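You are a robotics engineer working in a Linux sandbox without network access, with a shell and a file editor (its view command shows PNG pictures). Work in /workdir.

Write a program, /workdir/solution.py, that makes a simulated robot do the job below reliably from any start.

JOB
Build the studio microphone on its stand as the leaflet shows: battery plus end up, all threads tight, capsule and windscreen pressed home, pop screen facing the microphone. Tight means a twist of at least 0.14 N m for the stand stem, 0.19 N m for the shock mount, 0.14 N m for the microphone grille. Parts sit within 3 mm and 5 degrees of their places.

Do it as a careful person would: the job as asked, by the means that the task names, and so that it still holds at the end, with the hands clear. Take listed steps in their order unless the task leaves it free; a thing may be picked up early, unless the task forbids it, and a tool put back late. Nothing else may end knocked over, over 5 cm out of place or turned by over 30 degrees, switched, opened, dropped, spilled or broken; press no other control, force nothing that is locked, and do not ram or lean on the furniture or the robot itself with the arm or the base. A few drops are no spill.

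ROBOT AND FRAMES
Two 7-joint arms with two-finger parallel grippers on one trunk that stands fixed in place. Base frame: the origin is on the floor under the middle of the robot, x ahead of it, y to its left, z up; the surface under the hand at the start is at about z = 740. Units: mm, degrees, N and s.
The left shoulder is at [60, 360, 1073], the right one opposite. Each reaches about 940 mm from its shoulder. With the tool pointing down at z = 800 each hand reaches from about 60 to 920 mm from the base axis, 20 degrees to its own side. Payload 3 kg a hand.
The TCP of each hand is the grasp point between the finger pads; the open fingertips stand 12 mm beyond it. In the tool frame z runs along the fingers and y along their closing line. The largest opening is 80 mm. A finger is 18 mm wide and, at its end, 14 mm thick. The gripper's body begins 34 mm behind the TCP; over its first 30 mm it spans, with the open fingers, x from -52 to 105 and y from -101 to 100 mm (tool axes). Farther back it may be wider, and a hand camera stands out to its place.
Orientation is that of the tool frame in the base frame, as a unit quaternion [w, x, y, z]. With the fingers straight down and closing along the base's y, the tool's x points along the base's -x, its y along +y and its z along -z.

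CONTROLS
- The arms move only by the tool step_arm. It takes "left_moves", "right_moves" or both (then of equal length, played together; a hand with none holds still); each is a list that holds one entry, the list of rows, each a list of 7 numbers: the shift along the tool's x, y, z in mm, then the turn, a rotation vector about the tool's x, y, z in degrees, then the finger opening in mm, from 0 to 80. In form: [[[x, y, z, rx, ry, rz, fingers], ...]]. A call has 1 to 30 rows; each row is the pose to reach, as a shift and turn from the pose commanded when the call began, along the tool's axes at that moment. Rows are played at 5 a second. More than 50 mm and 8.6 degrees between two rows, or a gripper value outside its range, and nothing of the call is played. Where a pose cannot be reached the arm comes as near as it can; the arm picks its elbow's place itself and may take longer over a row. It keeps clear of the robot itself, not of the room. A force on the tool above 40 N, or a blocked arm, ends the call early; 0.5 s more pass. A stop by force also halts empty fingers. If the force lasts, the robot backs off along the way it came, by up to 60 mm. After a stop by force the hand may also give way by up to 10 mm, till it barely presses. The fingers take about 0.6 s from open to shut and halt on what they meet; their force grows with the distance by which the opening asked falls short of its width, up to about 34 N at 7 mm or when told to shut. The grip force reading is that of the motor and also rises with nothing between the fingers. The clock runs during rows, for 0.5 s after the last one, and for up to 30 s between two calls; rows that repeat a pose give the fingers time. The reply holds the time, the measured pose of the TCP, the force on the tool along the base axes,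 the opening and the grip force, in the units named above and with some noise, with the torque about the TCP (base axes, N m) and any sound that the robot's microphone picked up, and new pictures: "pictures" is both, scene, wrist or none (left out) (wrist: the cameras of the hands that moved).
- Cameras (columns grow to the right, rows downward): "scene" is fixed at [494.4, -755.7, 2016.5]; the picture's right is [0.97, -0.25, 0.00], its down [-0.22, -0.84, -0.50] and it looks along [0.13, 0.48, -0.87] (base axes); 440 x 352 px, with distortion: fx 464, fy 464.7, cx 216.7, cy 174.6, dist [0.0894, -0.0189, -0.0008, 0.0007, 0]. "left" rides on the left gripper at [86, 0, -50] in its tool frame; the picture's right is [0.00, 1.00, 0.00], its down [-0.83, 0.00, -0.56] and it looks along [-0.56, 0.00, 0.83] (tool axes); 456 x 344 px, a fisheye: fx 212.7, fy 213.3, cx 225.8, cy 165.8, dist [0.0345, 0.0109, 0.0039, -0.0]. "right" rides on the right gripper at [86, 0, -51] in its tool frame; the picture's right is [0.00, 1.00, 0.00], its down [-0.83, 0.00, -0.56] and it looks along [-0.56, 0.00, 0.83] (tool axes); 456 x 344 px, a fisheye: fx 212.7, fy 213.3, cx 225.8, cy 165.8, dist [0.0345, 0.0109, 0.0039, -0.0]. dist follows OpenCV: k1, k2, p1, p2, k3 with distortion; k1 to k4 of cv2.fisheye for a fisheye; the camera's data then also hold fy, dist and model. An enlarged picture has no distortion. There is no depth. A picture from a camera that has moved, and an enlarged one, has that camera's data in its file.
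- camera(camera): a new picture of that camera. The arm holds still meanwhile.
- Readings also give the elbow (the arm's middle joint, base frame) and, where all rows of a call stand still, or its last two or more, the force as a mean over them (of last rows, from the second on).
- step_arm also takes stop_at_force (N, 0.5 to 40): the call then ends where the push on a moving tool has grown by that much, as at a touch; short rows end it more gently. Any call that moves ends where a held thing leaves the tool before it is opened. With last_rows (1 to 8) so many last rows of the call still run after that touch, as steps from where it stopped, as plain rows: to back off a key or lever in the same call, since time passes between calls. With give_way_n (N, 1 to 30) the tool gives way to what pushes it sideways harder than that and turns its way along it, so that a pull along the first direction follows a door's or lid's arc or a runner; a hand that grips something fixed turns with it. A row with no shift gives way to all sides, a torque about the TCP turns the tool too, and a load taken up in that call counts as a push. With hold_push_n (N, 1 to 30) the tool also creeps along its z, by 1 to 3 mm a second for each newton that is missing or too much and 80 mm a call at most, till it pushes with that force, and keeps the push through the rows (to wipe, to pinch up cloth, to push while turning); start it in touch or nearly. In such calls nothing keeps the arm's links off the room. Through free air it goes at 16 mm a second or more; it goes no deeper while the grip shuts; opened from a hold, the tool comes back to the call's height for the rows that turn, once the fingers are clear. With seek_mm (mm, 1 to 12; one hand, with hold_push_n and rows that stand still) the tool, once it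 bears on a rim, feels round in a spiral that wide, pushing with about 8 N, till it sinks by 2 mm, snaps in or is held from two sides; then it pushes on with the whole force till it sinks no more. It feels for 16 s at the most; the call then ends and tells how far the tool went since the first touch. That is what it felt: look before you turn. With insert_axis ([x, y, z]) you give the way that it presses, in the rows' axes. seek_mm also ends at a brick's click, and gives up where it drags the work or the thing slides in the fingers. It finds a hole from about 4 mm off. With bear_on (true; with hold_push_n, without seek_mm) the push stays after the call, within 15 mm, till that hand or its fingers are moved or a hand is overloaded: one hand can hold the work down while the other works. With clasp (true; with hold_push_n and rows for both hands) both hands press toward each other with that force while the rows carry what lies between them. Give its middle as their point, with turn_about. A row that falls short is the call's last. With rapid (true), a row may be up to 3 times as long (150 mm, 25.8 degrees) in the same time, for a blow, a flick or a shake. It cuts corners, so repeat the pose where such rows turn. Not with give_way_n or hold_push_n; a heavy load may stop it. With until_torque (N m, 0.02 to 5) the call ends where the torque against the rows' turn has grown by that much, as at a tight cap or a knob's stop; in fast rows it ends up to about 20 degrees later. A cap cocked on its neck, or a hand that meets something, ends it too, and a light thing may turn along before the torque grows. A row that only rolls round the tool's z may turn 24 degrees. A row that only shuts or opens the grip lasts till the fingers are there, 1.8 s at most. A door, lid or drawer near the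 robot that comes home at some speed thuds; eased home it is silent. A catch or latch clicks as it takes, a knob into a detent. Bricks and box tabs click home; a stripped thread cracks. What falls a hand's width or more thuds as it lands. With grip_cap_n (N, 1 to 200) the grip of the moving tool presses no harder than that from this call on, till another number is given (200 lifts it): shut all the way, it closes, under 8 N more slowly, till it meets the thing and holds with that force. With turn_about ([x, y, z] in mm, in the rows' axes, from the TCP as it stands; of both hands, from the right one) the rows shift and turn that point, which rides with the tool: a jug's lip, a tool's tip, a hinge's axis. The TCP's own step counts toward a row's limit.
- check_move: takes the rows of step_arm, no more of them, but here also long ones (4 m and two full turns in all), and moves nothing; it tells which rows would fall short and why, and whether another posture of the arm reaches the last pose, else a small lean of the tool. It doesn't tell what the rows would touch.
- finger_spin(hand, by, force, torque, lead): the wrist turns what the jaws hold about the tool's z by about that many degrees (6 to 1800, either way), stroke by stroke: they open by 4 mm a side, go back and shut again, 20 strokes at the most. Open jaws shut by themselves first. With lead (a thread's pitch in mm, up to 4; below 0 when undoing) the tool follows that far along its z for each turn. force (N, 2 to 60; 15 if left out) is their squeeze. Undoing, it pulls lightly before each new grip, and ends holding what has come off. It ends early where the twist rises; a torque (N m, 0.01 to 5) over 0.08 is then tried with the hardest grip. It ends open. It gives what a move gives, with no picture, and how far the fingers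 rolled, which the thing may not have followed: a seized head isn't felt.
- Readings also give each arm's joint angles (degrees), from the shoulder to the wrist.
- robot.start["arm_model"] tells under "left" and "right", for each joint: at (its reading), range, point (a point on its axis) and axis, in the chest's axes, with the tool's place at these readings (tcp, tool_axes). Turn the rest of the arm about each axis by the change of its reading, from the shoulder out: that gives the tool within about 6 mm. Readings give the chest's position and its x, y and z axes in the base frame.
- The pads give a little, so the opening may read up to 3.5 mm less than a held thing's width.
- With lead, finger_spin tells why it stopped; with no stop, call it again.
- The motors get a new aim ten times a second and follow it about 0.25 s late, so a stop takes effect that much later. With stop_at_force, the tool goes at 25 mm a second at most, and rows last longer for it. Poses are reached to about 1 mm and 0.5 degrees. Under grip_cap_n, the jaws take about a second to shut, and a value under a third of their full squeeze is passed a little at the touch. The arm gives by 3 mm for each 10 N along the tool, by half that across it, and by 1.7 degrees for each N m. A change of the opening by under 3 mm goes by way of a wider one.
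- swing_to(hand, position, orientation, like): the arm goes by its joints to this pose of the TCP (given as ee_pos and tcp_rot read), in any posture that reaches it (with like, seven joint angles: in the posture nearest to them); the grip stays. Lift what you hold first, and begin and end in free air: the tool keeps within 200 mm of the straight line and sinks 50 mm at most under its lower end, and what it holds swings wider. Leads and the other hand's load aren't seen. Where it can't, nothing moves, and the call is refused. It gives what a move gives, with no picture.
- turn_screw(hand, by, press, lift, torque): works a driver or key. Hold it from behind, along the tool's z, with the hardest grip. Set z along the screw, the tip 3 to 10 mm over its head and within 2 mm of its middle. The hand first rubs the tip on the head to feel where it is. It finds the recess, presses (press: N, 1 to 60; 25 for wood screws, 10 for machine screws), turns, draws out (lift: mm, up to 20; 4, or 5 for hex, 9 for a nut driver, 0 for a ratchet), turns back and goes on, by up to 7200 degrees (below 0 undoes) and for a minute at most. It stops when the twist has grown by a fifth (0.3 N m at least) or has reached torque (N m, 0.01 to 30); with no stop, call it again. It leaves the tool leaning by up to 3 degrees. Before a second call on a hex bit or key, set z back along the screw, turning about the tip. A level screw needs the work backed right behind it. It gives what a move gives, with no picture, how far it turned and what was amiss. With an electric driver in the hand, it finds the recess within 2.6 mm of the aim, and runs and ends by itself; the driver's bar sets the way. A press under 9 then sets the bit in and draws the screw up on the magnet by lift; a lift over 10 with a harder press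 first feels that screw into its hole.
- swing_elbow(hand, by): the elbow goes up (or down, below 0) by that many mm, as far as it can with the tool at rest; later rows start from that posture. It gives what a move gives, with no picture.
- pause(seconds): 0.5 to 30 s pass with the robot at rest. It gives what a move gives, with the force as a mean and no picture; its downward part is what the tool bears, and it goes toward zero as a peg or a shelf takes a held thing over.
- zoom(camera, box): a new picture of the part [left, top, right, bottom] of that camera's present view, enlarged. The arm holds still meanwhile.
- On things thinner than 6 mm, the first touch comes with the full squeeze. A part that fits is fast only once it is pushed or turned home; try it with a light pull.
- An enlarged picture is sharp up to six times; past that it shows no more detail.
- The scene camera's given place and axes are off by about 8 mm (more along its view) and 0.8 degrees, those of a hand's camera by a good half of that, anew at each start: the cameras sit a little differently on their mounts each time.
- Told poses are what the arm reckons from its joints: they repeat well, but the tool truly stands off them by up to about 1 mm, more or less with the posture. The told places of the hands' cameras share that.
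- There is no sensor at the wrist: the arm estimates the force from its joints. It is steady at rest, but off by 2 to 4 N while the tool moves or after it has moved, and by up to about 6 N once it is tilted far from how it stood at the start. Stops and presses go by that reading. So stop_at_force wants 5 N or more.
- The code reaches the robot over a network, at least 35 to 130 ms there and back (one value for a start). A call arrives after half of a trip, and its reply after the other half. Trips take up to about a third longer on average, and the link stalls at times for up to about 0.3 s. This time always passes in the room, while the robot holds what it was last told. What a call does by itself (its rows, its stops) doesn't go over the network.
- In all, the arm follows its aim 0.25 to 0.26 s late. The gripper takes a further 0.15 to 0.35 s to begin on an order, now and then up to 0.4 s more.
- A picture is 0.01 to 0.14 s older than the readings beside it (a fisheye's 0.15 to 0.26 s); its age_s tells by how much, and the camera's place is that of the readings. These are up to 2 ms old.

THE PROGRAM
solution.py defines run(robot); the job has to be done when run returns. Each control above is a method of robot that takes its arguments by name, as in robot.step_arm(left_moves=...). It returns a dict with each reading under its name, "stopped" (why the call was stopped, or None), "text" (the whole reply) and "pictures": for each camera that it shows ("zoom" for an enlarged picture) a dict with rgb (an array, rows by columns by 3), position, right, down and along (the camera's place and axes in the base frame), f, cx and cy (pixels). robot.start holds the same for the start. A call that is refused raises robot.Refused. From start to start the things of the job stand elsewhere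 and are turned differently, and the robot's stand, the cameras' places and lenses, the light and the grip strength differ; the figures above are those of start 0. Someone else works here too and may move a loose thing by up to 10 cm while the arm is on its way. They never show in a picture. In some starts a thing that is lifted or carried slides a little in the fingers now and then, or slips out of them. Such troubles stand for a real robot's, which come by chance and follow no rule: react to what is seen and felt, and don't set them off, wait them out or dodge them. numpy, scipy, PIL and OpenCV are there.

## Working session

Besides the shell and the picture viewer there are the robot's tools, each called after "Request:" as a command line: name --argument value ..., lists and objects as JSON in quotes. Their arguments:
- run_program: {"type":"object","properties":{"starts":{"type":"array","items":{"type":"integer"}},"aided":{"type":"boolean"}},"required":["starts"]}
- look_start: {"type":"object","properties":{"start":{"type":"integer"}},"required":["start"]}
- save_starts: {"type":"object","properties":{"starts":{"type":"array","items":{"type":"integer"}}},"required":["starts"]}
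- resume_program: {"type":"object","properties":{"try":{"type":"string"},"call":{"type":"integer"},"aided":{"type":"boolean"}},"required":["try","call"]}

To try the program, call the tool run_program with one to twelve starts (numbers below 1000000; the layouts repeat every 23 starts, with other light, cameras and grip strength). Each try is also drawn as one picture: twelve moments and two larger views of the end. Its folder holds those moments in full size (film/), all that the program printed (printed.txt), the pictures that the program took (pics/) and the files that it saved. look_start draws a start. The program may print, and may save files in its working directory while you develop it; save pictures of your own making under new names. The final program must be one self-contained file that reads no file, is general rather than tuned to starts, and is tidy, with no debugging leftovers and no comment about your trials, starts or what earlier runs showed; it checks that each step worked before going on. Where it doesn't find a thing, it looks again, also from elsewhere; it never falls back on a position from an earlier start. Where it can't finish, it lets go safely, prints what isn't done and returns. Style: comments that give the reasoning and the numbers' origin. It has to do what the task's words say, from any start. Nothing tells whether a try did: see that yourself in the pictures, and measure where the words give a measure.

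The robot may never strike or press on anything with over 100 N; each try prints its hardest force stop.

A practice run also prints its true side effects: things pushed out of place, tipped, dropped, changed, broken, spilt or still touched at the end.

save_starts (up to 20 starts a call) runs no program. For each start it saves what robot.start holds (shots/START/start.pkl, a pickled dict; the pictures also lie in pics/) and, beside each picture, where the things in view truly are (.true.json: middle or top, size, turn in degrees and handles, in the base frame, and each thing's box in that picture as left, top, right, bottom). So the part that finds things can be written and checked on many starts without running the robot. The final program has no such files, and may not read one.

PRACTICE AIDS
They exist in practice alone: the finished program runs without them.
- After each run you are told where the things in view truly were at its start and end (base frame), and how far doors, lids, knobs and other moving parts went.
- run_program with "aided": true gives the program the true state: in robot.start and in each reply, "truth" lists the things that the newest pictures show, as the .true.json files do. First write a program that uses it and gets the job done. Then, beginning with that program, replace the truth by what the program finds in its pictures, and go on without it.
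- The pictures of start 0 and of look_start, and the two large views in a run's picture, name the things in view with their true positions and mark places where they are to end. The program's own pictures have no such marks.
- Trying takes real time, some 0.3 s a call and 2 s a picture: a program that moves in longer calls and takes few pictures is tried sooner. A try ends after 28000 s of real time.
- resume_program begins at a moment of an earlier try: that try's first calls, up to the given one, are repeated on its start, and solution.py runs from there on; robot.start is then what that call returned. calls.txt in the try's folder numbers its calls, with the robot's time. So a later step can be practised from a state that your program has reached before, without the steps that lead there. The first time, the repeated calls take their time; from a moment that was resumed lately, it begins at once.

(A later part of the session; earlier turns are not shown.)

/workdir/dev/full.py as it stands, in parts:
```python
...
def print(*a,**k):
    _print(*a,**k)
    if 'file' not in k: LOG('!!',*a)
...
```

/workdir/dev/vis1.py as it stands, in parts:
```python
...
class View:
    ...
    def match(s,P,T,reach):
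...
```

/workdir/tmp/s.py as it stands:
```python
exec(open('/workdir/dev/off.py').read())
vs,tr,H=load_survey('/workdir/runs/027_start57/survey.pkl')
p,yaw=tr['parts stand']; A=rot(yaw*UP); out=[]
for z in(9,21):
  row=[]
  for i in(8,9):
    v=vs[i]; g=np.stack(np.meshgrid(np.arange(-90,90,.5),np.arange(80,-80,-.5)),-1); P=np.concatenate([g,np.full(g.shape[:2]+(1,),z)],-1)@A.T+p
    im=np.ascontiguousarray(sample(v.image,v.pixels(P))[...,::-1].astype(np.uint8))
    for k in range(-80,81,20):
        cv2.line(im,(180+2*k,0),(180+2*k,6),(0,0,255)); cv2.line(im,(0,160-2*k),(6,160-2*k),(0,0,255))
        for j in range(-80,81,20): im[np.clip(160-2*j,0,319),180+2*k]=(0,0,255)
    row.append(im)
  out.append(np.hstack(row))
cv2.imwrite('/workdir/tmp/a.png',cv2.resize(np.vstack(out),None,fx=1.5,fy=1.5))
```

```bash
cd /workdir && python3 dev/s.py runs/036_start5 runs/036_start11 runs/036_start14 runs/036_start20
```

```text
===== runs/036_start5 299 calls
            
 stem        @50 l10 t0 p0.79 a0.86/0.86 a0.76/0.85 L+5.4 L+5.3 T(0.01 0.55 0.55) L+0.1
 shock mount @112 l9 t0 p0.79 <121 stopped in row 9 (left hand): the held thing left the tool; the comman> 
      !! setback: the shock mount slipped out of the fingers
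      ABSENT l118 t-32 p0.29 
      !! setback: the shock mount is not where it was
      ABSENT l86 t-36 p0.23 
      !! setback: the shock mount is not where it was
      ABSENT l96 t-30 p0.29 
      !! setback: the shock mount is not where it was
      ABSENT l103 t-32 p0.28 
      !! setback: the shock mount is not where it was
      ABSENT l91 t-30 p0.26 
      !! setback: the shock mount is not where it was
      
      !! not done: shock mount, body, name cube, battery, ring, capsule, grille, windscreen, post, pop screen
     
===== runs/036_start11 398 calls
             p1. SETDOWN <57 stopped in row 16 (left hand): the force on the tool changed by as muc>
 stem        @60 l11 t0 p0.85 a0.88/0.86 a0.76/0.8 L+5.4 L+5.1 T(0.20 0.21 0.37 0.35) L+0.6
 shock mount @123 l9 t0 p0.85 a0.79/0.73 a0.79/0.73 L+4.9 L+5.0 T(0.28 0.36 0.34 0.42) L+0.9
 body        @188 r51 t34 p0.81 a0.9/0.84 a0.99/0.82 L-1.5
 name cube   @215 l46 t0 p1. a0.97/0.92 a0.97/0.93 L+0.4
 battery     @240 l26 t0 p0.95 a0.78/0.92 a0.84/0.91 shines True [0.35 0.44 0.44] L+0.0
 ring        @269 l29 t0 p0.84 a0.83/0.92 a0.83/0.91 L+0.1
 capsule     @293 
      !! setback: no hand can take the capsule where it is
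      
      !! setback: no hand can take the capsule where it is
      
      !! setback: no hand can take the capsule where it is
      
      !! setback: no hand can take the capsule where it is
      
      !! setback: no hand can take the capsule where it is
      
      !! setback: no hand can take the capsule where it is
      
      !! not done: capsule, grille, windscreen, post, pop screen
     
===== runs/036_start14 708 calls
            
 stem        @49 l18 t0 p0.83 a0.77/0.81 a0.66/0.77 L+5.3 L+4.7 T(0.11 0.28 0.44 0.35) L+0.5
 shock mount @110 l10 t0 p0.8 a0.8/0.72 a0.8/0.73 L+4.6 L+4.6 f11 f14 f15 f12 T(0.04 0.43 0.49 0.37) L+0.9
 body        @256 r67 t34 p0.89 a0.93/0.82 a0.95/0.82 L-1.0
 name cube   @283 l74 t18 p0.97 a0.97/0.9 a0.99/0.94 L+0.3
 battery     @308 l22 t0 p0.91 a0.84/0.93 a0.86/0.91 shines True [0.55 0.56 0.56] L+0.0
 ring        @337 l20 t0 p0.84 a0.82/0.91 a0.82/0.93 L+0.1
 capsule     @361 l21 t0 p0.9 a0.71/0.94 a0.71/0.94 L+0.2
 grille      @386 l29 t0 p0.88 a0.83/0.98 a0.84/0.97 L+2.4 L+4.2 T(0.14 0.32 0.29 0.33) L+1.2
 windscreen  @467 l18 t0 p0.79 
      !! setback: the left hand falls short of its goal
      SETDOWN ABSENT l27 t0 p0.82 
      !! setback: the left hand falls short of its goal
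      SETDOWN ABSENT l27 t0 p0.83 
      !! setback: the left hand falls short of its goal
      SETDOWN ABSENT l27 t0 p0.83 
      !! setback: the left hand falls short of its goal
      SETDOWN <615 stopped in row 15 (left hand): the force on the tool changed by as muc> ABSENT l27 t0 p0.81 
      !! setback: the left hand falls short of its goal
      SETDOWN ABSENT l27 t0 p0.82 
      !! setback: the left hand falls short of its goal
      SETDOWN 
      !! not done: windscreen, post, pop screen
     
===== runs/036_start20 508 calls
            
 stem        @51 l9 t0 p0.75 a0.76/0.81 a0.78/0.78 <70 stopped in row 6 (left hand): the force on the tool changed by as much> a0.75/0.79 <75 stopped in row 8 (left hand): the force on the tool changed by as much> L+5.3 L+5.7 f11 T(0.02 0.44 0.54) L+0.8
 shock mount @187 l10 t0 p0.83 a0.79/0.72 a0.79/0.69 L+5.1 L+4.9 T(0.10 0.41 0.42 0.44) L+0.8
 body        @251 l7 t0 p0.91 a0.86/0.81 a0.93/0.8 <268 stopped in row 21 (left hand): the force on the tool changed by as muc> L+0.4
 name cube   @273 l43 t0 p0.17 
      !! setback: the name cube is not where it was
      ABSENT l47 t0 p0.95 a0.94/0.88 a0.93/0.91 L-0.1
 battery     @327 l21 t0 p0.92 a0.87/0.89 a0.88/0.89 shines True [-1.1  -0.83 -0.08] L+0.0
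 ring        @356 l23 t0 p0.63 a0.83/0.88 a0.82/0.87 L-0.5
 capsule     @379 l19 t0 p0.88 a0.73/0.91 a0.81/0.89 L-0.9
 grille      @404 
      !! setback: no hand can take the grille where it is
      
      !! setback: no hand can take the grille where it is
      
      !! setback: no hand can take the grille where it is
      
      !! setback: no hand can take the grille where it is
      
      !! setback: no hand can take the grille where it is
      
      !! setback: no hand can take the grille where it is
      
      !! not done: grille, windscreen, post, pop screen
     
```

```bash
cd /workdir && sed -n '/>> CK add shock/,$p' runs/036_start5/log.txt | cut -c1-260 | grep -v "zoom\|check_unmoved" | head -70
```

```text
>> CK add shock mount 112
>> fit shock mount left cost 9 pick [698.9  158.8  784.01 -15.    -0.  ] place [744.36   1.74 848.7  -41.26  -0.  ] lift 0 tcp [ 0.  0. 44.] op 72 cpu 105 23:55:32
>> pick shock mount left cost 9 pick [698.9  158.8  784.01 -15.    -0.  ] place [744.36   1.74 848.7  -41.26  -0.  ] lift 0 tcp [ 0.  0. 44.] op 72 cpu 105 23:55:32
113 step_ r 248.9 [398.8, -539.5, 1079.6] F [-0.4, -0.2, 0.2] T -0.08 w 34.2 [-4, -32, -22, 146, -13, 64, -17]
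114 step_ l 250.3 [400.6, 539.9, 1079.5] F [-1.5, -2.1, 0.9] T 0.07 w 72.6 [-8, -30, -18, 146, -10, 64, -19]
115 step_ l 255.0 [699.6, 158.7, 834.0] F [0.3, 1.1, 0.1] T 0.24 w 72.6 [16, 39, 2, 99, -2, 43, 4]
   # pick fit_009 [0.79] ('shock mount', array([-0.19,  0.12, -0.33,  0.  , -0.  ,  0.  ])) shift [ 0. -0.  0.]
117 step_ l 256.5 [698.6, 159.7, 824.5] F [-0.9, -0.2, -0.1] T 0.2 w 72.6 [16, 40, 2, 99, -2, 42, 4]
118 step_ l 259.1 [699.0, 158.7, 783.7] F [0.8, 1.2, 1.0] T 0.17 w 72.6 [15, 44, 2, 98, -2, 38, 4]
119 step_ l 260.8 [699.0, 158.8, 782.8] F [0.2, -0.5, 1.1] T 0.05 w 57.0 [15, 44, 2, 98, -2, 38, 4]
120 step_ l 262.4 [698.4, 158.5, 813.1] F [-1.1, 0.0, -2.1] T 0.03 w 57.0 [16, 41, 2, 98, -2, 41, 4]
121 step_ l 264.8 [739.5, 17.1, 873.7] F [0.2, -0.6, 0.1] T 0.26 w 0.0 [22, 52, 7, 68, -7, 60, -8] stopped in row 9 (left hand): the held thing left the tool; the commanded pose is now the measured one
!! setback: the shock mount slipped out of the fingers
>> withdraw cpu 106 23:55:55
122 step_ l 266.0 [740.0, 19.3, 874.0] F [-0.7, 0.9, -1.1] T 0.17 w 12.2 [22, 52, 7, 68, -7, 60, -8]
123 step_ l 267.6 [740.0, 19.4, 934.1] F [0.7, 0.1, -0.2] T -0.11 w 12.2 [22, 48, 8, 67, -6, 66, -9]
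124 step_ l 273.1 [401.5, 541.1, 1079.8] F [-0.4, -0.8, -0.4] T 0.18 w 12.2 [-11, -30, -16, 146, -8, 64, -21]
125 step_ l 274.1 [401.0, 540.5, 1080.1] F [-0.2, 0.5, -1.8] T 0.06 w 12.2 [-11, -30, -15, 146, -8, 63, -21]
>> survey cpu 106 23:56:04
126 step_ l 276.5 [619.9, 469.5, 1099.1] F [-0.4, -0.4, -1.2] T 0.32 w 12.2 [-3, 3, -8, 111, 0, 66, -11]
128 step_ l 278.6 [620.1, 290.2, 1100.2] F [-0.4, 2.1, -0.5] T 0.22 w 12.2 [6, 2, 1, 112, 0, 66, 7]
130 step_ l 280.9 [620.1, 110.0, 1099.4] F [-0.9, 1.1, 0.1] T -0.01 w 12.2 [16, 10, 9, 101, -2, 69, 26]
132 step_ l 283.2 [619.2, -69.9, 1100.4] F [-1.9, -0.1, 0.9] T 0.11 w 12.2 [28, 30, 13, 73, -6, 78, 41]
134 step_ l 289.0 [401.3, 540.3, 1080.1] F [-0.4, -0.1, 0.4] T 0.14 w 12.2 [-4, -31, -22, 146, -12, 64, -18]
135 step_ r 291.4 [620.4, -470.1, 1100.0] F [-0.5, -0.4, -1.7] T -0.02 w 34.2 [6, 3, -17, 111, 1, 66, -12]
137 step_ r 293.7 [619.0, -289.7, 1100.7] F [0.7, -0.9, 0.1] T 0.01 w 34.2 [14, 2, -7, 112, 0, 66, 7]
139 step_ r 295.8 [620.7, -110.1, 1100.5] F [-0.8, 0.6, 0.3] T 0.23 w 34.2 [23, 10, 1, 101, 0, 69, 24]
141 step_ r 297.9 [621.2, 69.9, 1099.0] F [0.4, 1.4, 0.9] T 0.0 w 34.2 [33, 29, 6, 74, -3, 77, 39]
143 step_ r 303.7 [398.0, -540.0, 1081.5] F [1.0, -0.9, -0.3] T -0.02 w 34.2 [4, -34, -29, 146, -17, 66, -13]
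144 step_ r 304.7 [400.4, -539.0, 1080.0] F [0.6, -0.7, 0.9] T -0.02 w 34.2 [4, -34, -29, 146, -17, 65, -13]
145 swing r 305.9 [400.5, -538.8, 1080.2] F [-0.4, -0.8, -0.2] T -0.1 w 34.2 [-11, -30, -15, 146, -9, 63, -20]
   # base [740.64 -24.51 740.  ] yaw -91.3 lean 0 true [741.0, -24.0] z740.0 yaw -91.0 tilt 0
   # parts stand [ 812.05 -330.59  739.36] yaw -90.5 lean 0 true [811.0, -331.0] z740.0 yaw -90.0 tilt 0
   # leaflet [964.74  94.49 740.  ] yaw -14.7 lean 30 None
   # stem [741.21   0.48 760.  ] yaw -91.3 lean 0 true [742.0, 1.0] z760.0 yaw 106.0 tilt 0
   # shock mount [705.25 104.25 771.41] yaw 69.8 lean 97 true [715.0, 127.0] z721.0 yaw -152.0 tilt 43
   # body [ 811.98 -302.75  748.46] yaw 0.0 lean 0 true [810.0, -303.0] z749.0 yaw -73.0 tilt 0
   # name cube [747.08 323.89 739.83] yaw 13.9 lean 0 true [747.0, 323.0] z740.0 yaw -76.0 tilt 0
   # battery [ 593.2  -197.5   739.86] yaw 0.0 lean 0 true [591.0, -198.0] z740.0 yaw 44.0 tilt 0
   # ring [856.12 293.01 739.85] yaw -0.0 lean 0 true [856.0, 292.0] z740.0 yaw 72.0 tilt 0
   # capsule [ 671.31 -385.5   739.95] yaw -0.0 lean 0 true [670.0, -386.0] z740.0 yaw 170.0 tilt 0
   # grille [602.   337.4  740.09] yaw -0.0 lean 0 true [602.0, 337.0] z740.0 yaw 2.0 tilt 0
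   # windscreen [845.11 163.35 739.86] yaw 0.0 lean 0 true [845.0, 163.0] z740.0 yaw -100.0 tilt 0
   # post [ 849.61 -337.03  748.32] yaw -91.6 lean 0 true [849.0, -338.0] z749.0 yaw -90.0 tilt 0
   # pop screen [ 820.89 -395.06  770.38] yaw -90.4 lean 0 true [819.0, -396.0] z771.0 yaw -90.0 tilt 0
   # mounts [-2.1   1.59  2.42 -0.59 -0.14 -0.49] [-7.71  1.16 -1.28  0.    0.31 -0.02]
146 step_ l 339.6 [559.2, 218.2, 1014.2] F [0.4, -0.3, -0.1] T 0.28 w 12.2 [27, -6, -13, 138, 13, 36, -45]
147 step_ r 343.3 [558.5, -216.9, 1013.3] F [0.7, -0.1, -1.0] T -0.04 w 34.2 [19, -6, -4, 138, 14, 36, -46]
>> find_on_mate  shock mount cpu 157 23:58:11
>> look_at_stack    cpu 157 23:58:11
   # find_on_mate shock mount [0.13] [741.99   1.72 800.18] -91.3
   # find_on_mate shock mount [0.14] [742.06   1.58 801.8 ] -91.3
   # find_on_mate shock mount [0.1] [741.93   1.61 807.84] -91.3
   # on mate fit_010 False true [715.0, 127.0] z721.0 yaw -152.0 tilt 43 base [741.44 -23.31 740.  ] true [741.0, -24.0] z740.0 yaw -91.0 tilt 0
>> fit shock mount left cost 118 pick [721.74 146.24 777.11  69.18 -32.5 ] place [735.64  11.25 848.7  -56.32  65.  ] lift 0 tcp [-11.5   0.   44. ] op 72 cpu 160 23:58:17
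>> pick shock mount left cost 118 pick [721.74 146.24 777.11  69.18 -32.5 ] place [735.64  11.25 848.7  -56.32  65.  ] lift 0 tcp [-11.5   0.   44. ] op 72 cpu 160 23:58:17
150 step_ r 350.2 [401.2, -540.8, 1080.0] F [0.6, -0.2, -1.7] T 0.13 w 34.2 [-11, -30, -16, 146, -8, 64, -21]
151 step_ l 351.6 [559.2, 218.5, 1014.1] F [0.8, -1.7, -1.0] T 0.14 w 72.2 [27, -6, -13, 138, 13, 36, -45]
152 step_ l 356.8 [731.5, 170.8, 819.1] F [-0.4, 0.7, -1.7] T 0.13 w 72.2 [16, 50, -9, 81, 44, 65, 53]
   # pick fit_011 [0.29] ('shock mount', array([ 1.15,  3.62, -2.17, -0.  ,  6.47, -0.44])) shift [ 0. -0.  0.]
!! setback: the shock mount is not where it was
>> withdraw cpu 161 23:58:32
154 step_ l 358.7 [731.3, 170.8, 819.3] F [0.2, -0.9, -2.4] T 0.02 w 80.2 [16, 50, -9, 82, 44, 64, 53]
155 step_ l 360.3 [743.1, 201.6, 870.6] F [-1.1, -0.6, -1.7] T 0.06 w 80.2 [13, 47, -10, 80, 42, 70, 54]
156 step_ l 365.0 [401.7, 541.8, 1078.4] F [0.2, 0.9, -1.0] T 0.04 w 80.2 [6, -34, -31, 146, -18, 65, -13]
157 step_ l 366.0 [400.3, 540.3, 1080.3] F [-1.2, 0.3, 0.3] T 0.03 w 80.2 [6, -34, -31, 146, -18, 65, -12]
158 swing l 367.1 [400.3, 540.4, 1080.7] F [-0.6, 0.6, -1.0] T 0.07 w 80.2 [-6, -31, -20, 146, -12, 64, -18]
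>> survey cpu 161 23:58:41
159 step_ l 369.1 [529.9, 599.2, 1099.3] F [-1.8, -0.3, -1.9] T 0.15 w 80.2 [-2, -5, -25, 120, -2, 65, -25]
161 step_ l 371.2 [529.8, 420.5, 1100.3] F [0.2, 0.9, -0.9] T 0.09 w 80.2 [6, -14, -12, 130, -3, 64, -5]
```

```bash
cd /workdir && sed -n '/>> CK add capsule/,$p' runs/036_start11/log.txt | cut -c1-200 | grep -v "zoom\|check_unmoved\| step_" | head -24; echo; sed -n '/>> CK add grille/,$p' runs/036_start20/log.txt | cut -c1-200 | grep -v "zoom\|check_unmoved\| step_" | head -22; echo;  sed -n '/>> CK add windscreen/,$p' runs/036_start14/log.txt | cut -c1-280 | grep -v "zoom\|check_unmoved" | head -24
```

```text
>> CK add capsule 293
!! setback: no hand can take the capsule where it is
>> withdraw cpu 179 00:06:57
298 swing l 590.3 [399.8, 539.9, 1080.1] F [0.0, -0.5, -1.3] T 0.03 w 59.8 [-9, -30, -17, 146, -9, 64, -20]
>> survey cpu 180 00:07:18
   # base [786.76  24.67 740.  ] yaw -89.8 lean 0 true [790.0, 25.0] z740.0 yaw -90.0 tilt 0
   # parts stand [ 711.23 -267.1   740.03] yaw -91.1 lean 0 true [716.0, -268.0] z740.0 yaw -91.0 tilt 0
   # leaflet [952.7  275.41 740.  ] yaw -1.2 lean 30 None
   # stem [786.68  49.67 760.  ] yaw -89.8 lean 0 true [790.0, 50.0] z760.0 yaw -113.0 tilt 0
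   # shock mount [786.68  49.67 799.7 ] yaw -89.8 lean 0 true [790.0, 50.0] z800.0 yaw 29.0 tilt 0
   # body [786.68  49.67 817.3 ] yaw -89.8 lean 0 true [790.0, 50.0] z817.0 yaw 85.0 tilt 0
   # name cube [786.68  49.67 849.5 ] yaw -89.8 lean 0 true [790.0, 50.0] z850.0 yaw 0.0 tilt 0
   # battery [786.68  49.67 873.  ] yaw -89.8 lean 0 true [790.0, 51.0] z873.0 yaw -161.0 tilt 0
   # ring [786.68  49.67 914.7 ] yaw -89.8 lean 0 true [790.0, 50.0] z915.0 yaw 64.0 tilt 0
   # capsule [ 711.33 -119.58  772.24] yaw -0.0 lean 180 true [711.0, -119.0] z740.0 yaw 61.0 tilt 0
   # grille [640.56 131.16 740.07] yaw -0.0 lean 0 true [640.0, 132.0] z740.0 yaw -67.0 tilt 0
   # windscreen [725.85 188.75 740.01] yaw 0.0 lean 0 true [725.0, 189.0] z740.0 yaw -75.0 tilt 0
   # post [ 750.48 -273.47  748.72] yaw -89.8 lean 0 true [753.0, -275.0] z749.0 yaw -91.0 tilt 0
   # pop screen [ 719.32 -331.19  770.87] yaw -90.9 lean 0 true [722.0, -332.0] z771.0 yaw -91.0 tilt 0
   # mounts [-0.21 -0.92  8.48  0.    0.11  0.  ] [ 0.59 -0.61  3.66 -0.09  0.66  0.  ]
!! setback: no hand can take the capsule where it is
>> withdraw cpu 187 00:08:19
>> survey cpu 187 00:08:19
328 swing l 644.3 [400.8, 540.8, 1080.1] F [-0.4, 0.2, -1.8] T 0.04 w 59.8 [-10, -30, -17, 146, -10, 64, -20]

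>> CK add grille 404
!! setback: no hand can take the grille where it is
>> withdraw cpu 409 00:17:20
408 swing l 918.2 [400.7, 540.7, 1078.8] F [-1.6, 0.3, 1.2] T 0.15 w 49.0 [-11, -30, -16, 146, -9, 63, -21]
>> survey cpu 409 00:18:14
   # base [736.09  75.48 740.  ] yaw -89.4 lean 0 true [740.0, 75.0] z740.0 yaw -90.0 tilt 0
   # parts stand [ 746.81 -212.26  739.67] yaw -98.8 lean 0 true [748.0, -210.0] z740.0 yaw -99.0 tilt 0
   # leaflet [972.13 246.81 740.  ] yaw -12.3 lean 30 None
   # stem [735.84 100.48 760.  ] yaw -89.4 lean 0 true [740.0, 100.0] z760.0 yaw -174.0 tilt 0
   # shock mount [735.84 100.48 799.7 ] yaw -89.4 lean 0 true [740.0, 100.0] z800.0 yaw 84.0 tilt 0
   # body [735.84 100.48 817.3 ] yaw -89.4 lean 0 true [741.0, 100.0] z817.0 yaw -139.0 tilt 0
   # name cube [735.84 100.48 849.5 ] yaw -89.4 lean 0 true [741.0, 100.0] z850.0 yaw 89.0 tilt 0
   # battery [735.84 100.48 873.  ] yaw -89.4 lean 0 true [741.0, 99.0] z873.0 yaw -120.0 tilt 0
   # ring [735.84 100.48 914.7 ] yaw -89.4 lean 0 true [741.0, 100.0] z915.0 yaw 93.0 tilt 0
   # capsule [735.84 100.48 924.4 ] yaw -89.4 lean 0 true [741.0, 100.0] z925.0 yaw -120.0 tilt 0
   # grille [678.08 367.53 789.86] yaw -0.0 lean 180 true [683.0, 368.0] z740.0 yaw 106.0 tilt 0
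   # windscreen [572.04 270.97 740.09] yaw 0.0 lean 0 true [575.0, 273.0] z740.0 yaw 129.0 tilt 0
   # post [ 783.87 -224.07  748.1 ] yaw -97.9 lean 0 true [784.0, -222.0] z749.0 yaw -99.0 tilt 0
   # pop screen [ 745.84 -276.73  770.08] yaw -98.4 lean 0 true [746.0, -275.0] z771.0 yaw -99.0 tilt 0
   # mounts [-4.5   2.72  5.02 -0.23  0.39  0.55] [ 4.09  0.52  3.21 -0.38  0.1  -0.15]
!! setback: no hand can take the grille where it is
>> withdraw cpu 457 00:19:51

>> CK add windscreen 467
>> fit windscreen left cost 18 pick [672.15 161.75 777.85 -20.     0.  ] place [788.92  49.52 976.3  -39.64   0.  ] lift 0 tcp [ 0.  0. 38.] op 71 cpu 189 00:19:22
>> pick windscreen left cost 18 pick [672.15 161.75 777.85 -20.     0.  ] place [788.92  49.52 976.3  -39.64   0.  ] lift 0 tcp [ 0.  0. 38.] op 71 cpu 189 00:19:22
468 step_ r 861.2 [398.5, -540.7, 1077.3] F [-0.4, 0.4, 1.6] T -0.01 w 50.0 [-33, -30, 4, 147, 3, 62, -30]
469 step_ r 862.2 [400.1, -539.8, 1080.6] F [-0.9, -0.3, 1.7] T -0.21 w 50.0 [-33, -29, 4, 146, 3, 63, -30]
470 swing r 863.6 [400.4, -539.8, 1080.2] F [-0.5, -1.0, -0.2] T 0.06 w 50.0 [-11, -30, -16, 146, -8, 64, -21]
471 step_ l 864.8 [400.2, 538.8, 1080.7] F [-0.5, -0.2, 0.1] T 0.01 w 70.7 [-32, -30, 4, 146, 2, 63, -30]
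472 step_ l 869.2 [671.8, 162.8, 991.9] F [-1.6, -1.2, 0.3] T 0.15 w 70.7 [-8, 23, 29, 102, -13, 58, 6]
474 step_ l 871.7 [672.2, 160.3, 827.8] F [-0.2, -0.5, 0.5] T -0.01 w 70.7 [-3, 38, 22, 105, -21, 41, 11]
   # pick fit_042 [0.79] ('windscreen', array([-0.86,  0.17, -0.07, -0.  , -0.  , -0.  ])) shift [ 0. -0.  0.]
476 step_ l 873.0 [671.0, 162.6, 818.3] F [-0.5, -0.7, 1.4] T 0.31 w 70.7 [-2, 39, 22, 105, -21, 40, 11]
477 step_ l 875.6 [671.5, 161.5, 777.9] F [-0.7, -1.2, 0.9] T 0.17 w 70.7 [-1, 44, 20, 104, -22, 37, 12]
478 step_ l 877.0 [671.5, 161.6, 777.8] F [-0.8, -1.0, 1.2] T 0.14 w 56.3 [-1, 44, 20, 104, -22, 37, 12]
479 step_ l 878.6 [671.7, 161.7, 807.6] F [-1.2, -0.1, -1.1] T 0.04 w 56.3 [-2, 40, 21, 105, -22, 39, 12]
480 step_ l 882.3 [784.9, 52.7, 1031.1] F [0.3, -0.2, 0.0] T 0.05 w 56.3 [17, 63, 22, 27, -20, 92, -12] left hand out of reach, approached as far as the arm can: row 13 (row 13: the arm is stretched; short by 7.0 mm and 1.0 degrees)
481 step_ l 883.1 [784.7, 53.2, 1031.8] F [1.0, -0.8, 0.1] T 0.11 w 56.3 [16, 62, 23, 29, -20, 91, -12] left hand out of reach, approached as far as the arm can: row 1 (row 1: the arm is stretched; short by 5.0 mm and 1.0 degrees)
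!! setback: the left hand falls short of its goal
>> withdraw cpu 190 00:20:12
>> put_aside left cpu 190 00:20:12
>> set_down left   cpu 190 00:20:12
482 step_ l 887.3 [657.3, 163.4, 797.8] F [-0.7, -0.3, 0.8] T -0.02 w 56.3 [3, 38, 16, 108, -17, 36, 9]
483 step_ l 891.1 [657.9, 163.8, 777.5] F [-1.9, -0.1, 5.6] T 0.05 w 56.3 [4, 41, 15, 107, -18, 34, 10]
484 step_ l 892.7 [657.8, 163.7, 777.5] F [-0.2, -0.7, 1.6] T 0.09 w 71.4 [4, 41, 15, 107, -18, 34, 10]
485 step_ l 894.3 [657.7, 164.1, 825.0] F [-0.4, 0.0, -0.3] T 0.03 w 71.4 [2, 35, 17, 109, -15, 38, 8]
```

```bash
cd /workdir && for s in 11 20 4 3 9 14 17 5; do echo "== $s"; grep -m8 "# calibrate\|# mounts" runs/036_start$s/log.txt | head -3| cut -c1-200; grep -m1 -A13 "# base \[" runs/036_start$s/log.txt | python3 -c "
import sys,re,numpy as np
for l in sys.stdin:
    m=re.match(r'\s+# (.*?) \[(.*?)\] yaw (\S+) lean (\S+) true \[(.*?)\]',l)
    if m:
        p=np.array(m[2].split(),float); t=np.array(m[5].split(','),float); print(m[1].split()[-1],np.round(p[:2]-t,1),'' if m[4]=='0' else 'LEAN'+m[4],end='; ')
print()"; done
```

```text
== 11
   # calibrate fit_001 [0.94] ('base', array([ 0.09,  1.84,  0.  ,  0.  , -0.  ,  0.09])) shift [-0.04  0.16  0.01]
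   # calibrate fit_002 [0.93] ('base', array([-3.54, -1.13, -0.  , -0.  ,  0.  , -0.28])) shift [-0.13  0.45 -0.1 ]
   # mounts [-0.21 -0.92  8.48  0.    0.11  0.  ] [ 0.59 -0.61  3.66 -0.09  0.66  0.  ]
base [-3.2 -0.6] ; stand [-4.1  1. ] ; stem [ 0.1 -0.5] ; mount [ 1.  -0.8] ; body [-1.  -0.7] ; cube [0.4 0.2] ; battery [-3.5 -0.2] ; ring [ 0.8 -0.1] ; capsule [ 0.3 -0.3] LEAN180; grille [-4.1  0.4] ; windscreen [ 0.9 -0.1] ; post [-3.   1.2] ; screen [-2.8  0.7] ; 
== 20
   # calibrate fit_001 [0.91] ('base', array([10.73,  0.01, -0.  , -0.  ,  0.  , -0.06])) shift [-0.23  0.03  0.28]
   # calibrate fit_002 [0.89] ('base', array([ 0.43, -3.48, -0.  , -0.  , -0.  , -0.95])) shift [-0.16  0.14  0.01]
   # mounts [-4.5   2.72  5.02 -0.23  0.39  0.55] [ 4.09  0.52  3.21 -0.38  0.1  -0.15]
base [-0.7 -2.1] ; stand [-0.9 -1.7] ; stem [-2.5  0.8] ; mount [-2.8 -0.4] ; body [-2.3  0.5] ; cube [-4.6  1.3] ; battery [-0.8 -2. ] ; ring [-0.7 -1.7] ; capsule [-3.3  0.8] ; grille [-5.7 -1.3] LEAN180; windscreen [-1.1 -3.2] ; post [-0.4 -1.2] ; screen [-0.8 -1.6] ; 
== 4
   # calibrate fit_001 [0.93] ('base', array([ 4.58, -0.42, -0.  ,  0.  ,  0.  ,  0.2 ])) shift [-0.14 -0.03 -0.01]
   # calibrate fit_002 [0.89] ('base', array([ 1.92, -0.53,  0.  , -0.  , -0.  , -0.26])) shift [-0.07  0.1   0.17]
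   # mounts [-1.77  1.98  4.1   0.22 -0.3  -0.09] [ 0.93  4.5  -4.57  0.11 -0.31  0.16]
base [ 1.  -0.1] ; stand [-1.3  0.1] ; stem [-1.4 -0.2] ; mount [-0.4  0.2] ; body [-1.6  0.1] ; cube [-1.3 -0.4] ; battery [-1.7 -0.4] ; ring [-1.5 -0.8] ; capsule [-1.1 -0.5] ; grille [-2.1  0.7] ; windscreen [-0.5  0.5] ; post [-1.2  0. ] ; screen [-1.3  0.2] ; 
== 3
   # calibrate fit_001 [0.93] ('base', array([ 7.6 , -0.74,  0.  , -0.  ,  0.  , -0.11])) shift [-0.01 -0.16 -0.25]
   # calibrate fit_002 [0.89] ('base', array([ 1.02,  1.25, -0.  , -0.  , -0.  , -0.38])) shift [-0.    0.09  0.13]
   # mounts [ 0.52 -1.12  8.93 -0.87 -0.13  0.13] [ -2.18   0.87 -16.75  -0.28  -0.55   0.4 ]
base [0.2 0.5] ; stand [ 0.4 -1.1] ; stem [ 0.6 -2.2] ; mount [ 0.6 -0.1] ; body [0.7 0.2] ; cube [-0.5 -2.1] ; battery [ 0.5 -0.8] ; ring [-0.9 -2.3] ; capsule [-1.8 -2.2] ; grille [-1.4 -2.9] ; windscreen [ 0.4 -2.4] ; post [ 0.5 -1. ] ; screen [-0.6 -0.3] ; 
== 9
   # calibrate fit_001 [0.93] ('base', array([ 3.91, -6.48, -0.  , -0.  , -0.  ,  0.22])) shift [ 0.   -0.16 -0.19]
   # calibrate fit_002 [0.91] ('base', array([ 1.91,  1.34, -0.  , -0.  , -0.  , -0.03])) shift [0.08 0.03 0.01]
   # mounts [ 0.81  1.58  3.67  0.15 -0.29 -0.11] [-1.9   5.47  5.05  0.13 -0.35 -0.08]
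base [1.4 0.8] ; stand [0.8 2. ] ; stem [0.5 1.8] ; mount [0.4 0.3] ; body [1.7 2.2] ; cube [0.3 1.2] ; battery [0.2 2.8] ; ring [-0.3  0.8] ; capsule [1.2 1.4] ; grille [-0.   0.1] ; windscreen [0.3 0.1] ; post [0.5 2.3] ; screen [1.1 2. ] ; 
== 14
   # calibrate fit_001 [0.91] ('base', array([-6.04,  6.76, -0.  ,  0.  ,  0.  ,  0.74])) shift [-0.08  0.09  0.12]
   # calibrate fit_002 [0.89] ('base', array([ 2.03,  1.29, -0.  , -0.  , -0.  , -0.16])) shift [-0.06  0.15  0.16]
   # mounts [-3.31  1.42  3.47  0.07 -0.22 -0.32] [ 2.67 -0.72 -3.89  0.28  0.56 -0.25]
base [1.4 1. ] ; stand [0.3 0.3] ; stem [-1.  -0.7] ; mount [-0.1 -0.3] ; body [-0.2  0.1] ; cube [-1.  -0.1] ; battery [1.8 0.2] ; ring [-0.8 -0.3] ; capsule [1.8 0. ] ; grille [-2.6 -0.9] ; windscreen [ 0.1 -0.2] ; post [1.4 0.1] ; screen [ 1.  -0.3] ; 
== 17
   # calibrate fit_001 [0.92] ('base', array([-1.82,  2.45,  0.  ,  0.  , -0.  ,  0.02])) shift [-0.12 -0.18 -0.07]
   # calibrate fit_002 [0.91] ('base', array([ 1.83,  0.14, -0.  , -0.  , -0.  , -0.01])) shift [-0.11  0.14  0.09]
   # mounts [ 0.9  -2.46  2.64 -0.06  0.2  -0.01] [-4.06  2.51 -5.87 -0.39 -0.07 -0.25]
base [1.7 0.3] ; stand [1.  0.2] ; stem [0.2 0.1] ; mount [ 1.1 -0.6] ; body [2.6 0.6] ; cube [-0.5 -0.5] ; battery [1.6 0.6] ; ring [-0.6  0.8] ; capsule [1.3 0.1] ; grille [-0.1 -0.4] ; windscreen [1.  0.7] ; post [1.  0.5] ; screen [1.6 0.3] ; 
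== 5
   # calibrate fit_001 [0.89] ('base', array([ 0.04, -6.25,  0.  ,  0.  , -0.  ,  0.46])) shift [-0.29 -0.05 -0.25]
   # calibrate fit_002 [0.94] ('base', array([ 2.08,  0.73,  0.  ,  0.  , -0.  , -0.2 ])) shift [-0.1   0.08  0.07]
   # mounts [-2.1   1.59  2.42 -0.59 -0.14 -0.49] [-7.71  1.16 -1.28  0.    0.31 -0.02]
base [1.9 0. ] ; stand [1.  0.3] ; stem [ 0.5 -1.1] ; mount [-0.1 -0.2] ; body [1.8 0.2] ; cube [0.1 0. ] ; battery [1.1 0.8] ; ring [0.3 0.1] ; capsule [0.9 0.5] ; grille [ 0.2 -0.4] ; windscreen [ 0.4 -0.4] ; post [0.7 0.9] ; screen [0.3 1.4] ; 
```

```bash
cd /workdir && python3 dev/s.py runs/036_start3 runs/036_start4 runs/036_start9 runs/036_start17 | cut -c1-260
```

```text
===== runs/036_start3 490 calls
             p0.99 SETDOWN <58 stopped in row 15 (left hand): the force on the tool changed by as muc>
 stem        @61 l15 t0 p0.82 a0.79/0.84 a0.77/0.82 L+5.0 L+5.0 T(0.20 0.21 0.20 0.60) L+0.5
 shock mount @123 l9 t0 p0.82 a0.81/0.73 a0.8/0.71 L+4.5 L+4.4 T(0.09 0.04 0.36 0.61) L+0.5
 body        @193 l12 t0 p0.91 a0.93/0.83 a0.95/0.82 L-0.9
 name cube   @217 l45 t0 p1. a0.98/0.89 a0.96/0.91 L+0.3
 battery     @241 l45 t18 p0.95 a0.83/0.9 a0.84/0.92 shines True [0.34 0.41 0.41] L+0.0
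 ring        @270 l17 t0 p0.81 a0.84/0.92 a0.84/0.9 L+0.1
 capsule     @296 r42 t26 p0.82 a0.78/0.96 a0.79/0.94 L-0.1
 grille      @323 l13 t0 p0.94 a0.84/0.88 a0.87/0.9 L+1.8 L+2.6 T(0.17 0.35 0.36 0.37) L-0.2
 windscreen  @409 l12 t0 p0.82 a0.76/0.89 a0.78/0.89 L+0.2
 post        @435 r65 t18 p0.87 a0.87/0.88 a0.89/0.83 L-0.3
 pop screen  @462 r57 t10 p0.72 a0.75/0.91 a0.76/0.94 L-0.1
===== runs/036_start4 501 calls
            
 stem        @49 l7 t0 p0.81 a0.82/0.85 a0.76/0.83 <66 stopped in row 8 (left hand): the force on the tool changed by as much> L+5.3 L+4.8 T(0.07 0.31 0.36 0.30) L+0.7
 shock mount @110 l9 t0 p0.81 a0.79/0.76 a0.8/0.69 L+4.5 L+3.8 T(0.15 0.27 0.46 0.34) L+0.8
 body        @174 r30 t18 p0.93 a0.92/0.79 a0.97/0.81 L-1.0
 name cube   @200 l41 t0 p1. a0.97/0.92 a0.98/0.9 L+0.5
 battery     @225 r47 t10 p0.93 a0.78/0.92 a0.87/0.91 shines True [-0.86  0.45  0.45] L+0.0
 ring        @256 l16 t0 p0.82 a0.83/0.9 a0.83/0.92 L+0.1
 capsule     @280 r43 t10 p0.88 a0.77/0.95 a0.74/0.94 L-0.1
 grille      @305 l23 t0 p0.96 a0.89/0.93 a0.89/0.91 L+1.3 L+2.2 T(0.21 0.28 0.29 0.33) L-0.4
 windscreen  @380 l11 t0 p0.1 
      !! setback: the windscreen is not where it was
      ABSENT l18 t0 p0.87 a0.79/0.91 a0.8/0.9 L+0.2
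 post        @444 r63 t18 p0.9 a0.82/0.89 a0.78/0.85 L-0.7
 pop screen  @473 r38 t0 p0.78 a0.74/0.91 a0.73/0.91 L-0.4
===== runs/036_start9 506 calls
            
 stem        @48 l6 t0 p0.85 a0.8/0.87 a0.8/0.85 L+5.2 L+5.2 T(0.05 0.32 0.29 0.34) L+0.4
 shock mount @109 l8 t0 p0.81 a0.82/0.77 a0.81/0.75 L+4.8 L+4.3 T(0.09 0.30 0.35 0.52) L+0.7
 body        @170 r9 t0 p0.94 a0.96/0.84 a0.98/0.83 L-0.9
 name cube   @195 l50 t0 p0.99 a0.97/0.94 a0.98/0.91 L+0.1
 battery     @222 r64 t18 p0.94 a0.85/0.95 a0.85/0.91 shines True [-0.8   0.36  0.53] L+0.0
 ring        @252 l22 t0 p0.85 a0.84/0.91 a0.86/0.92 L+0.3
 capsule     @277 r28 t0 p0.91 a0.78/0.97 a0.78/0.92 L-0.2
 grille      @304 l23 t0 p0.94 a0.86/0.92 a0.89/0.93 L+1.6 L+2.3 <345 stopped in row 1 (left hand): the held thing left the tool; the comman> f19 T(0.23 0.26 0.32 0.34) L-0.2
 windscreen  @421 l13 t0 p0.85 a0.79/0.92 a0.84/0.93 L+0.1
 post        @447 r65 t18 p0.88 a0.64/0.88 a0.68/0.84 <469 stopped in row 9 (right hand): the force on the tool changed by as muc> a0.65/0.87 <474 stopped in row 17 (right hand): the force on the tool changed by as mu> L-0.9
 pop screen  @479 r30 t0 p0.65 a0.73/0.92 a0.75/0.95 L-0.1
===== runs/036_start17 497 calls
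            
 stem        @49 l10 t0 p0.75 a0.87/0.84 a0.76/0.86 L+5.2 L+4.9 T(0.24 0.22 0.30 0.41) L+0.8
 shock mount @112 l9 t0 p0.78 a0.81/0.72 a0.81/0.7 L+4.5 L+4.1 T(0.17 0.35 0.39 0.37) L+1.1
 body        @174 r19 t0 p0.88 a0.96/0.82 a0.98/0.81 L-0.5
 name cube   @200 l46 t0 p0.14 
      !! setback: the name cube is not where it was
      ABSENT l47 t0 p1. a0.95/0.9 a0.95/0.85 L-0.1
 battery     @258 r82 t34 p0.94 a0.8/0.92 a0.87/0.9 shines True [-1.03 -0.15  0.4 ] L+0.0
 ring        @288 l17 t0 p0.82 a0.81/0.9 a0.84/0.88 L-0.1
 capsule     @312 l11 t0 p0.92 a0.8/0.9 a0.7/0.92 L-1.1
 grille      @338 l15 t0 p0.95 a0.89/0.95 a0.89/0.94 L+1.3 L+1.9 T(0.20 0.20 0.36 0.41) L-0.5
 windscreen  @419 r75 t34 p0.88 a0.73/0.96 a0.74/0.94 L+0.6
 post        @443 r63 t18 p0.84 a0.88/0.83 a0.89/0.84 L-0.1
 pop screen  @470 r37 t0 p0.73 a0.63/0.93 a0.68/0.93 L-0.2
```

```bash
cd /workdir && sed -n '/>> CK add stem/,/>> screw/p' runs/036_start20/log.txt | cut -c1-230 | grep -v "zoom\|check_unmoved\|look_at\|# find_on" | tail -24; echo; sed -n '/>> screw shock/,/>> CK add body/p' runs/036_start14/log.txt | cut -c1-200 | grep -v "zoom\|check_unmoved\|look_at\|# find_on" | awk '/tighten/ {print; next} {print $1,$4,$(NF>12?13:1),$14,$15,$16,$23,$24,$25,$26,$27,$28,$29,$30}' | awk '{ if ($0 ~ /tighten/) print; else printf "%s; ", $0}' | cut -c1-2500 | head -30
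```

```text
57 step_ l 148.1 [821.7, 316.6, 810.1] F [-0.6, -0.4, 0.6] T -0.03 w 36.4 [5, 58, -2, 67, 3, 55, 7]
58 step_ l 150.6 [821.6, 315.9, 770.3] F [-0.1, -1.0, 0.5] T 0.18 w 36.4 [5, 63, -2, 64, 3, 53, 7]
59 step_ l 151.9 [821.6, 315.9, 770.3] F [0.1, -0.6, -0.2] T 0.09 w 20.9 [5, 63, -2, 64, 3, 53, 7]
60 step_ l 153.5 [821.9, 315.8, 799.7] F [-1.9, 0.1, -0.6] T -0.2 w 20.9 [5, 60, -3, 66, 2, 55, 7]
61 step_ l 157.2 [739.8, 98.4, 823.5] F [-1.3, -1.0, 1.8] T 0.13 w 20.9 [16, 50, 7, 81, -7, 50, -15]
62 step_ l 158.2 [739.1, 98.0, 821.8] F [-1.9, 0.7, 0.9] T 0.17 w 20.9 [16, 50, 7, 81, -7, 50, -15]
63 step_ r 162.7 [556.6, -121.3, 1006.8] F [-2.2, -1.7, 0.8] T 0.01 w 79.9 [20, 1, 4, 131, 7, 39, -30]
   # align fit_004 [0.76 0.81] ('stem', array([-0.82, -0.65,  0.26, -0.07, -1.93, -0.  ])) ('base', array([ 0.14, -0.54, -0.39,  0.  ,  0.  ,  0.32])) shift [ 0.72  1.15 -0.95]
   # off [-0.51 -1.03 20.51] lean 0.7 skew 0.0 held_at [ 0.56 -0.69  0.06] true [739.0, 99.0] z792.0 yaw -174.0 tilt 0
66 step_ l 165.5 [738.9, 99.6, 805.2] F [-2.3, 0.2, 1.2] T 0.13 w 20.9 [16, 51, 7, 81, -7, 48, -16]
   # align fit_005 [0.78 0.78] ('stem', array([-0.77, -0.1 ,  0.28, -0.13, -0.24, -0.  ])) ('base', array([ 0.17, -0.01, -0.24,  0.  , -0.  , -0.07])) shift [ 0.95  0.97 -0.64]
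   # off [-1.31  0.12  4.14] lean 0.3 skew 0.0 held_at [ 0.24 -0.17 -0.28] true [739.0, 100.0] z775.0 yaw -174.0 tilt 1
69 step_ l 167.9 [740.6, 99.6, 802.1] F [-0.6, 0.9, 1.7] T -0.06 w 20.9 [15, 52, 7, 81, -7, 47, -16]
70 step_ l 169.7 [740.5, 99.6, 800.5] F [-1.4, 0.7, 2.2] T -0.06 w 20.9 [15, 52, 7, 81, -7, 47, -16] stopped in row 6 (left hand): the force on the tool changed by as much as was asked; the commanded pose now lies on the row's lin
71 step_ l 170.7 [740.4, 99.8, 804.6] F [-1.4, 0.5, -0.3] T -0.07 w 20.9 [15, 51, 7, 81, -7, 47, -16]
   # align fit_006 [0.75 0.79] ('stem', array([-0.23, -0.19,  0.11,  0.03, -0.15,  0.  ])) ('base', array([ 0.05, -0.13, -0.04,  0.  , -0.  , -0.04])) shift [ 0.99  0.85 -0.69]
   # off [0.17 0.12 3.68] lean 0.7 skew 0.0 held_at [ 0.15 -0.18 -0.11] true [741.0, 100.0] z774.0 yaw -174.0 tilt 1
74 step_ l 173.3 [740.0, 99.3, 802.6] F [-2.3, 0.1, 1.4] T 0.04 w 20.9 [16, 52, 7, 80, -7, 48, -16]
75 step_ l 175.5 [739.8, 99.4, 794.6] F [-1.4, -0.2, 1.6] T 0.12 w 20.9 [16, 53, 7, 80, -7, 47, -16] stopped in row 8 (left hand): the force on the tool changed by as much as was asked; the commanded pose now lies on the row's lin
76 step_ l 176.8 [739.8, 99.4, 794.6] F [-1.2, -0.1, 1.3] T 0.19 w 35.8 [16, 53, 7, 80, -7, 47, -16]
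77 step_ l 178.3 [740.3, 99.7, 844.9] F [-1.9, -0.1, 0.6] T 0.02 w 35.8 [15, 48, 7, 81, -7, 51, -16]
>> find_on_mate  stem cpu 156 23:54:45
   # on mate fit_007 ('level 25.33 (seat 20.0 stop 25.0)', array([-0.08, -0.44,  0.  ]), 'skew 0.0') true [740.0, 100.0] z765.0 yaw -174.0 tilt 0 base [739.27  74.62 739.33] true [740.0, 75.0] z740.0 yaw -90.0 tilt 0
>> screw stem cpu 157 23:54:49

>> mount >>           ; 133 281.8 -0.12 w 80.1 [-12,        ; 134 283.3 0.27 w 69.6 [12,        ; 135 285.2 0.17 w 69.6 [14,        ; >> mount >>           ; # fit_013 0. ]), 'skew 0.0') tilt 0 base [788.34 24.93 740. ] true; 137 287.6 0.2 w 69.6 [14,        ; 138 289.8 0.15 w 69.6 [14,        ; 139 291.4 0.05 w 69.6 [21,        ; 140 293.2 -0.04 w 56.3 [21,        ; 141 296.9 0.28 w 56.0 [9, stopped in row 8 (left hand): the torque; 142 298.1 0.2 w 70.0 [9,        ; 143 299.7 0.13 w 70.0 [15,        ; 144 302.2 0.0 w 57.0 [15,        ; 145 303.0 0.11 w 57.0 [15,        ; 146 303.8 0.07 w 57.0 [15,        ; 147 304.6 -0.07 w 57.0 [14,        ; 148 305.3 0.07 w 57.0 [14,        ; 149 306.1 0.17 w 57.0 [14,        ; 150 306.9 0.13 w 57.0 [14,        ; 151 307.7 0.08 w 57.0 [14,        ; 152 308.5 0.04 w 57.0 [14,        ; 153 309.2 0.04 w 57.0 [14,        ; 154 310.1 0.04 w 57.0 [14,        ;    # tighten shock mount False idle 0.13 -0.13 -0.02 -0.06 -0.20 -0.06 0.04 -0.00 -0.05 -0.09 -0.09 -0.09 | dyaw 1.4 2.3 2.0 2.0 1.8 2.2 1.8 2.0 2.1 2.0
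155 311.2 0.02 w 70.0 [14,        ; 156 313.0 0.11 w 70.0 [21,        ; 157 314.8 0.09 w 56.3 [21,        ; 158 317.9 0.17 w 56.0 [9,        ; 159 319.3 0.13 w 70.0 [10,        ; 160 321.4 0.07 w 70.0 [22,        ; 161 323.7 -0.04 w 57.7 [22,        ; 162 327.3 0.06 w 57.7 [9,        ; 163 328.6 -0.01 w 69.6 [9,        ; 164 331.0 0.05 w 69.6 [22,        ; 165 332.8 0.07 w 57.0 [22,        ; 166 336.1 0.09 w 56.7 [8,        ; 167 337.5 0.11 w 69.6 [9,        ; 168 340.0 -0.02 w 69.6 [22,        ; 169 341.8 -0.11 w 57.4 [22,        ; 170 347.4 -0.04 w 57.0 [9,        ; 171 349.0 -0.1 w 70.3 [9,        ; 172 351.4 0.07 w 70.3 [21,        ; 173 353.2 0.03 w 57.7 [21,        ; 174 357.1 0.13 w 56.0 [14, stopped in row 11 (left hand): the torque; 175 358.0 0.14 w 70.0 [14,        ; 176 358.8 0.05 w 70.0 [15,        ; 177 361.5 0.1 w 57.7 [15,        ; 178 362.3 0.33 w 57.7 [15,        ; 179 363.1 0.28 w 57.7 [15,        ; 180 363.9 0.34 w 57.7 [15,        ; 181 364.7 0.37 w 57.7 [15,        ; 182 365.4 0.33 w 57.7 [15,        ; 183 366.2 0.34 w 57.7 [15,        ; 184 367.0 0.34 w 57.7 [15,        ; 185 367.8 0.32 w 57.7 [15,        ; 186 368.6 0.24 w 57.4 [15,        ; 187 369.4 0.11 w 57.4 [15,        ; 188 370.9 0.2 w 57.0 [14,        ; 189 371.7 0.2 w 56.3 [14,        ; 190 373.3 0.15 w 56.0 [14,        ;    # tighten shock mount False idle 0.07 0.03 0.26 0.21 0.27 0.30 0.26 0.27 0.27 0.25 0.17 0.04 0.13 0.13 0.08 | dyaw 1.5 1.1 1.1 1.1 1.2 1.1 0.8 1.3 0.7 1.9 2.3 2.2 2.1
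191 374.5 0.12 w 70.0 [14,        ; 192 376.2 0.1 w 70.0 [23,        ; 193 378.0 0.13 w 57.0 [23,        ; 194 378.9 0.03 w 57.7 [23, stopped in row 2 (left hand): the torque; 195 380.4 0.12 w 69.6 [23,        ; 196 381.8 0.07 w 69.6 [16,        ; 197 383.7 0.07 w 57.7 [17,        ; 198 384.5 0.24 w 57.7 [16,        ; 199 385.3 0.29 w 57.7 [16,        ; 200 386.1 0.3 w 57.7 [16,        ; 201 386.8 0.19 w 57.7 [16,        ; 202 387.6 0.32 w 57.7 [16,        ; 203 388.4 0.33 w 57.7 [16,        ; 204 389.2 0.29 w 57.7 [16,        ; 205 390.0 0.27 w 57.7 [16,        ; 206 390.8 0.3 w 57.4 [16,        ; 207 391.5 0.19 w 57.4 [16,        ; 208 392.3 0.12 w 57.0 [16,        ; 209 393.1 0.27 w 56.7 [15,        ; 210 393.9 0.19 w 56.3 [15,        ; 211 394.7 0.21 w 56.0 [15,        ;    # tighten shock mount False idle 0.08 -0.01 0.16 0.21 0.22 0.11 0.24 0.25 0.21 0.19 0.22 0.11 0.04 0.19 0.11 0.13 | dyaw 1.6 1.9 1.2 1.1 1.9 1.2 0.6 1.2 2.0 1.0 2.3 2.2 1.7 2.2
212 395.9 0.16 w 70.0 [15,        ; 213 397.4 -0.02 w 70.0 [24,        ; 214 399.4 0.14 w 56.3 [24,        ; 215 400.3 0.04 w 57.7 [24, stopped in row 2 (left hand): the torque; 216 401.8 -0.02 w 69.6 [24,        ; 217 403.4 0.05 w 69.6 [18,        ; 218 405.9 -0.04 w 57.7 [18,        ; 219 406.7 0.26 w 57.7 [17,        ; 220 407.4 0.29 w 57.7 [17,        ; 221 408.2 0.25 w 57.7 [17,        ; 222 409.0 0.2 w 57.4 [17,        ; 223 409.8 0.28 w 57.0 [17,        ; 224 410.6 0.34 w 57.0 [17,        ; 225 412.1 0.07 w 56.7 [17,        ; 226 412.9 0.2 w 56.3 [17,        ; 227 414.4 0.04 w 56.0 [16,        ; 228 415.2 0.29 w 56.0 [16,        ; 229 415.9 0.28 w 56.0 [16,        ;    # tighten shock mount False idle 0.07 -0.11 0.19 0.22 0.18 0.13 0.21 0.27 0.00 0.13 -0.03 0.22 0.21 | dyaw 1.6 1.5 1.4 1.9 2.3 0.8 1.3 1.9 2.0 1.7 1.1
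230 417.1 0.04 w 70.0 [16,        ; 231 418.7 -0.15 w 70.0 [25,        ; 232 420.5 0.02 w 57.0 [25,        ; 233 421.5 0.08 w 57.4 [24, stopped in row 3 (left hand): the torque; 234 422.8 0.09 w 69.3 [24,        ; 235 424.2 0.09 w 69.3 [18,        ; 236 426.7 -0.07 w 57.4 [18,        ; 237 427.4 0.13 w 57.4 [18,        ; 238 428.3 0.21 w 57.4 [18,        ; 239 429.1 0.24 w 57.0 [18,        ; 240 430.1 0.23 w 57.0 [18,        ; 241 430.9 0.16 w 56.3 [17,        ; 242 432.5 0.07 w 56.0 [17,        ; 243 433.2 0.24 w 56.0 [17,        ; 244 434.0 0.27 w 56.0 [17,        ; 245 434.8 0.36 w 56.0 [17,        ; 246 435.6 0.22 w 56.0 [17,        ; 247 436.4 0.14 w 56.0 [17,        ; 248 437.2 0.1 w 56.0 [17,        ; 249 438.0 0.49 w 55.6 [16,        ; 250 438.8 0.55 w 56.0 [16,        ; 251 439.5 0.43 w 56.3 [16,        ;    # tighten shock mount True idle 0.06 -0.13 0.07 0.15 0.18 0.17 0.10 0.01 0.18 0.21 0.30 0.16 0.08 0.04 0.43 0.49 0.37 | dyaw 1.8 1.9 2.1 2.3 1.9 2.0 1.7 2.1 1.0 1.1 1.7 2.2 1.3 1.2 1.2
252 440.5 -0.01 w 70.3 [16,        ; 253 442.1 -0.1 w 70.3 [16,        ; >> mount >>           ; # fit_014 0. ]), 'skew 0.0') tilt 0 base [788.36 25.1 740. ] true; !! shock !!           ; 256 444.9 -0.03 w 70.3 [16,        ; >> body >>           ; 
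```

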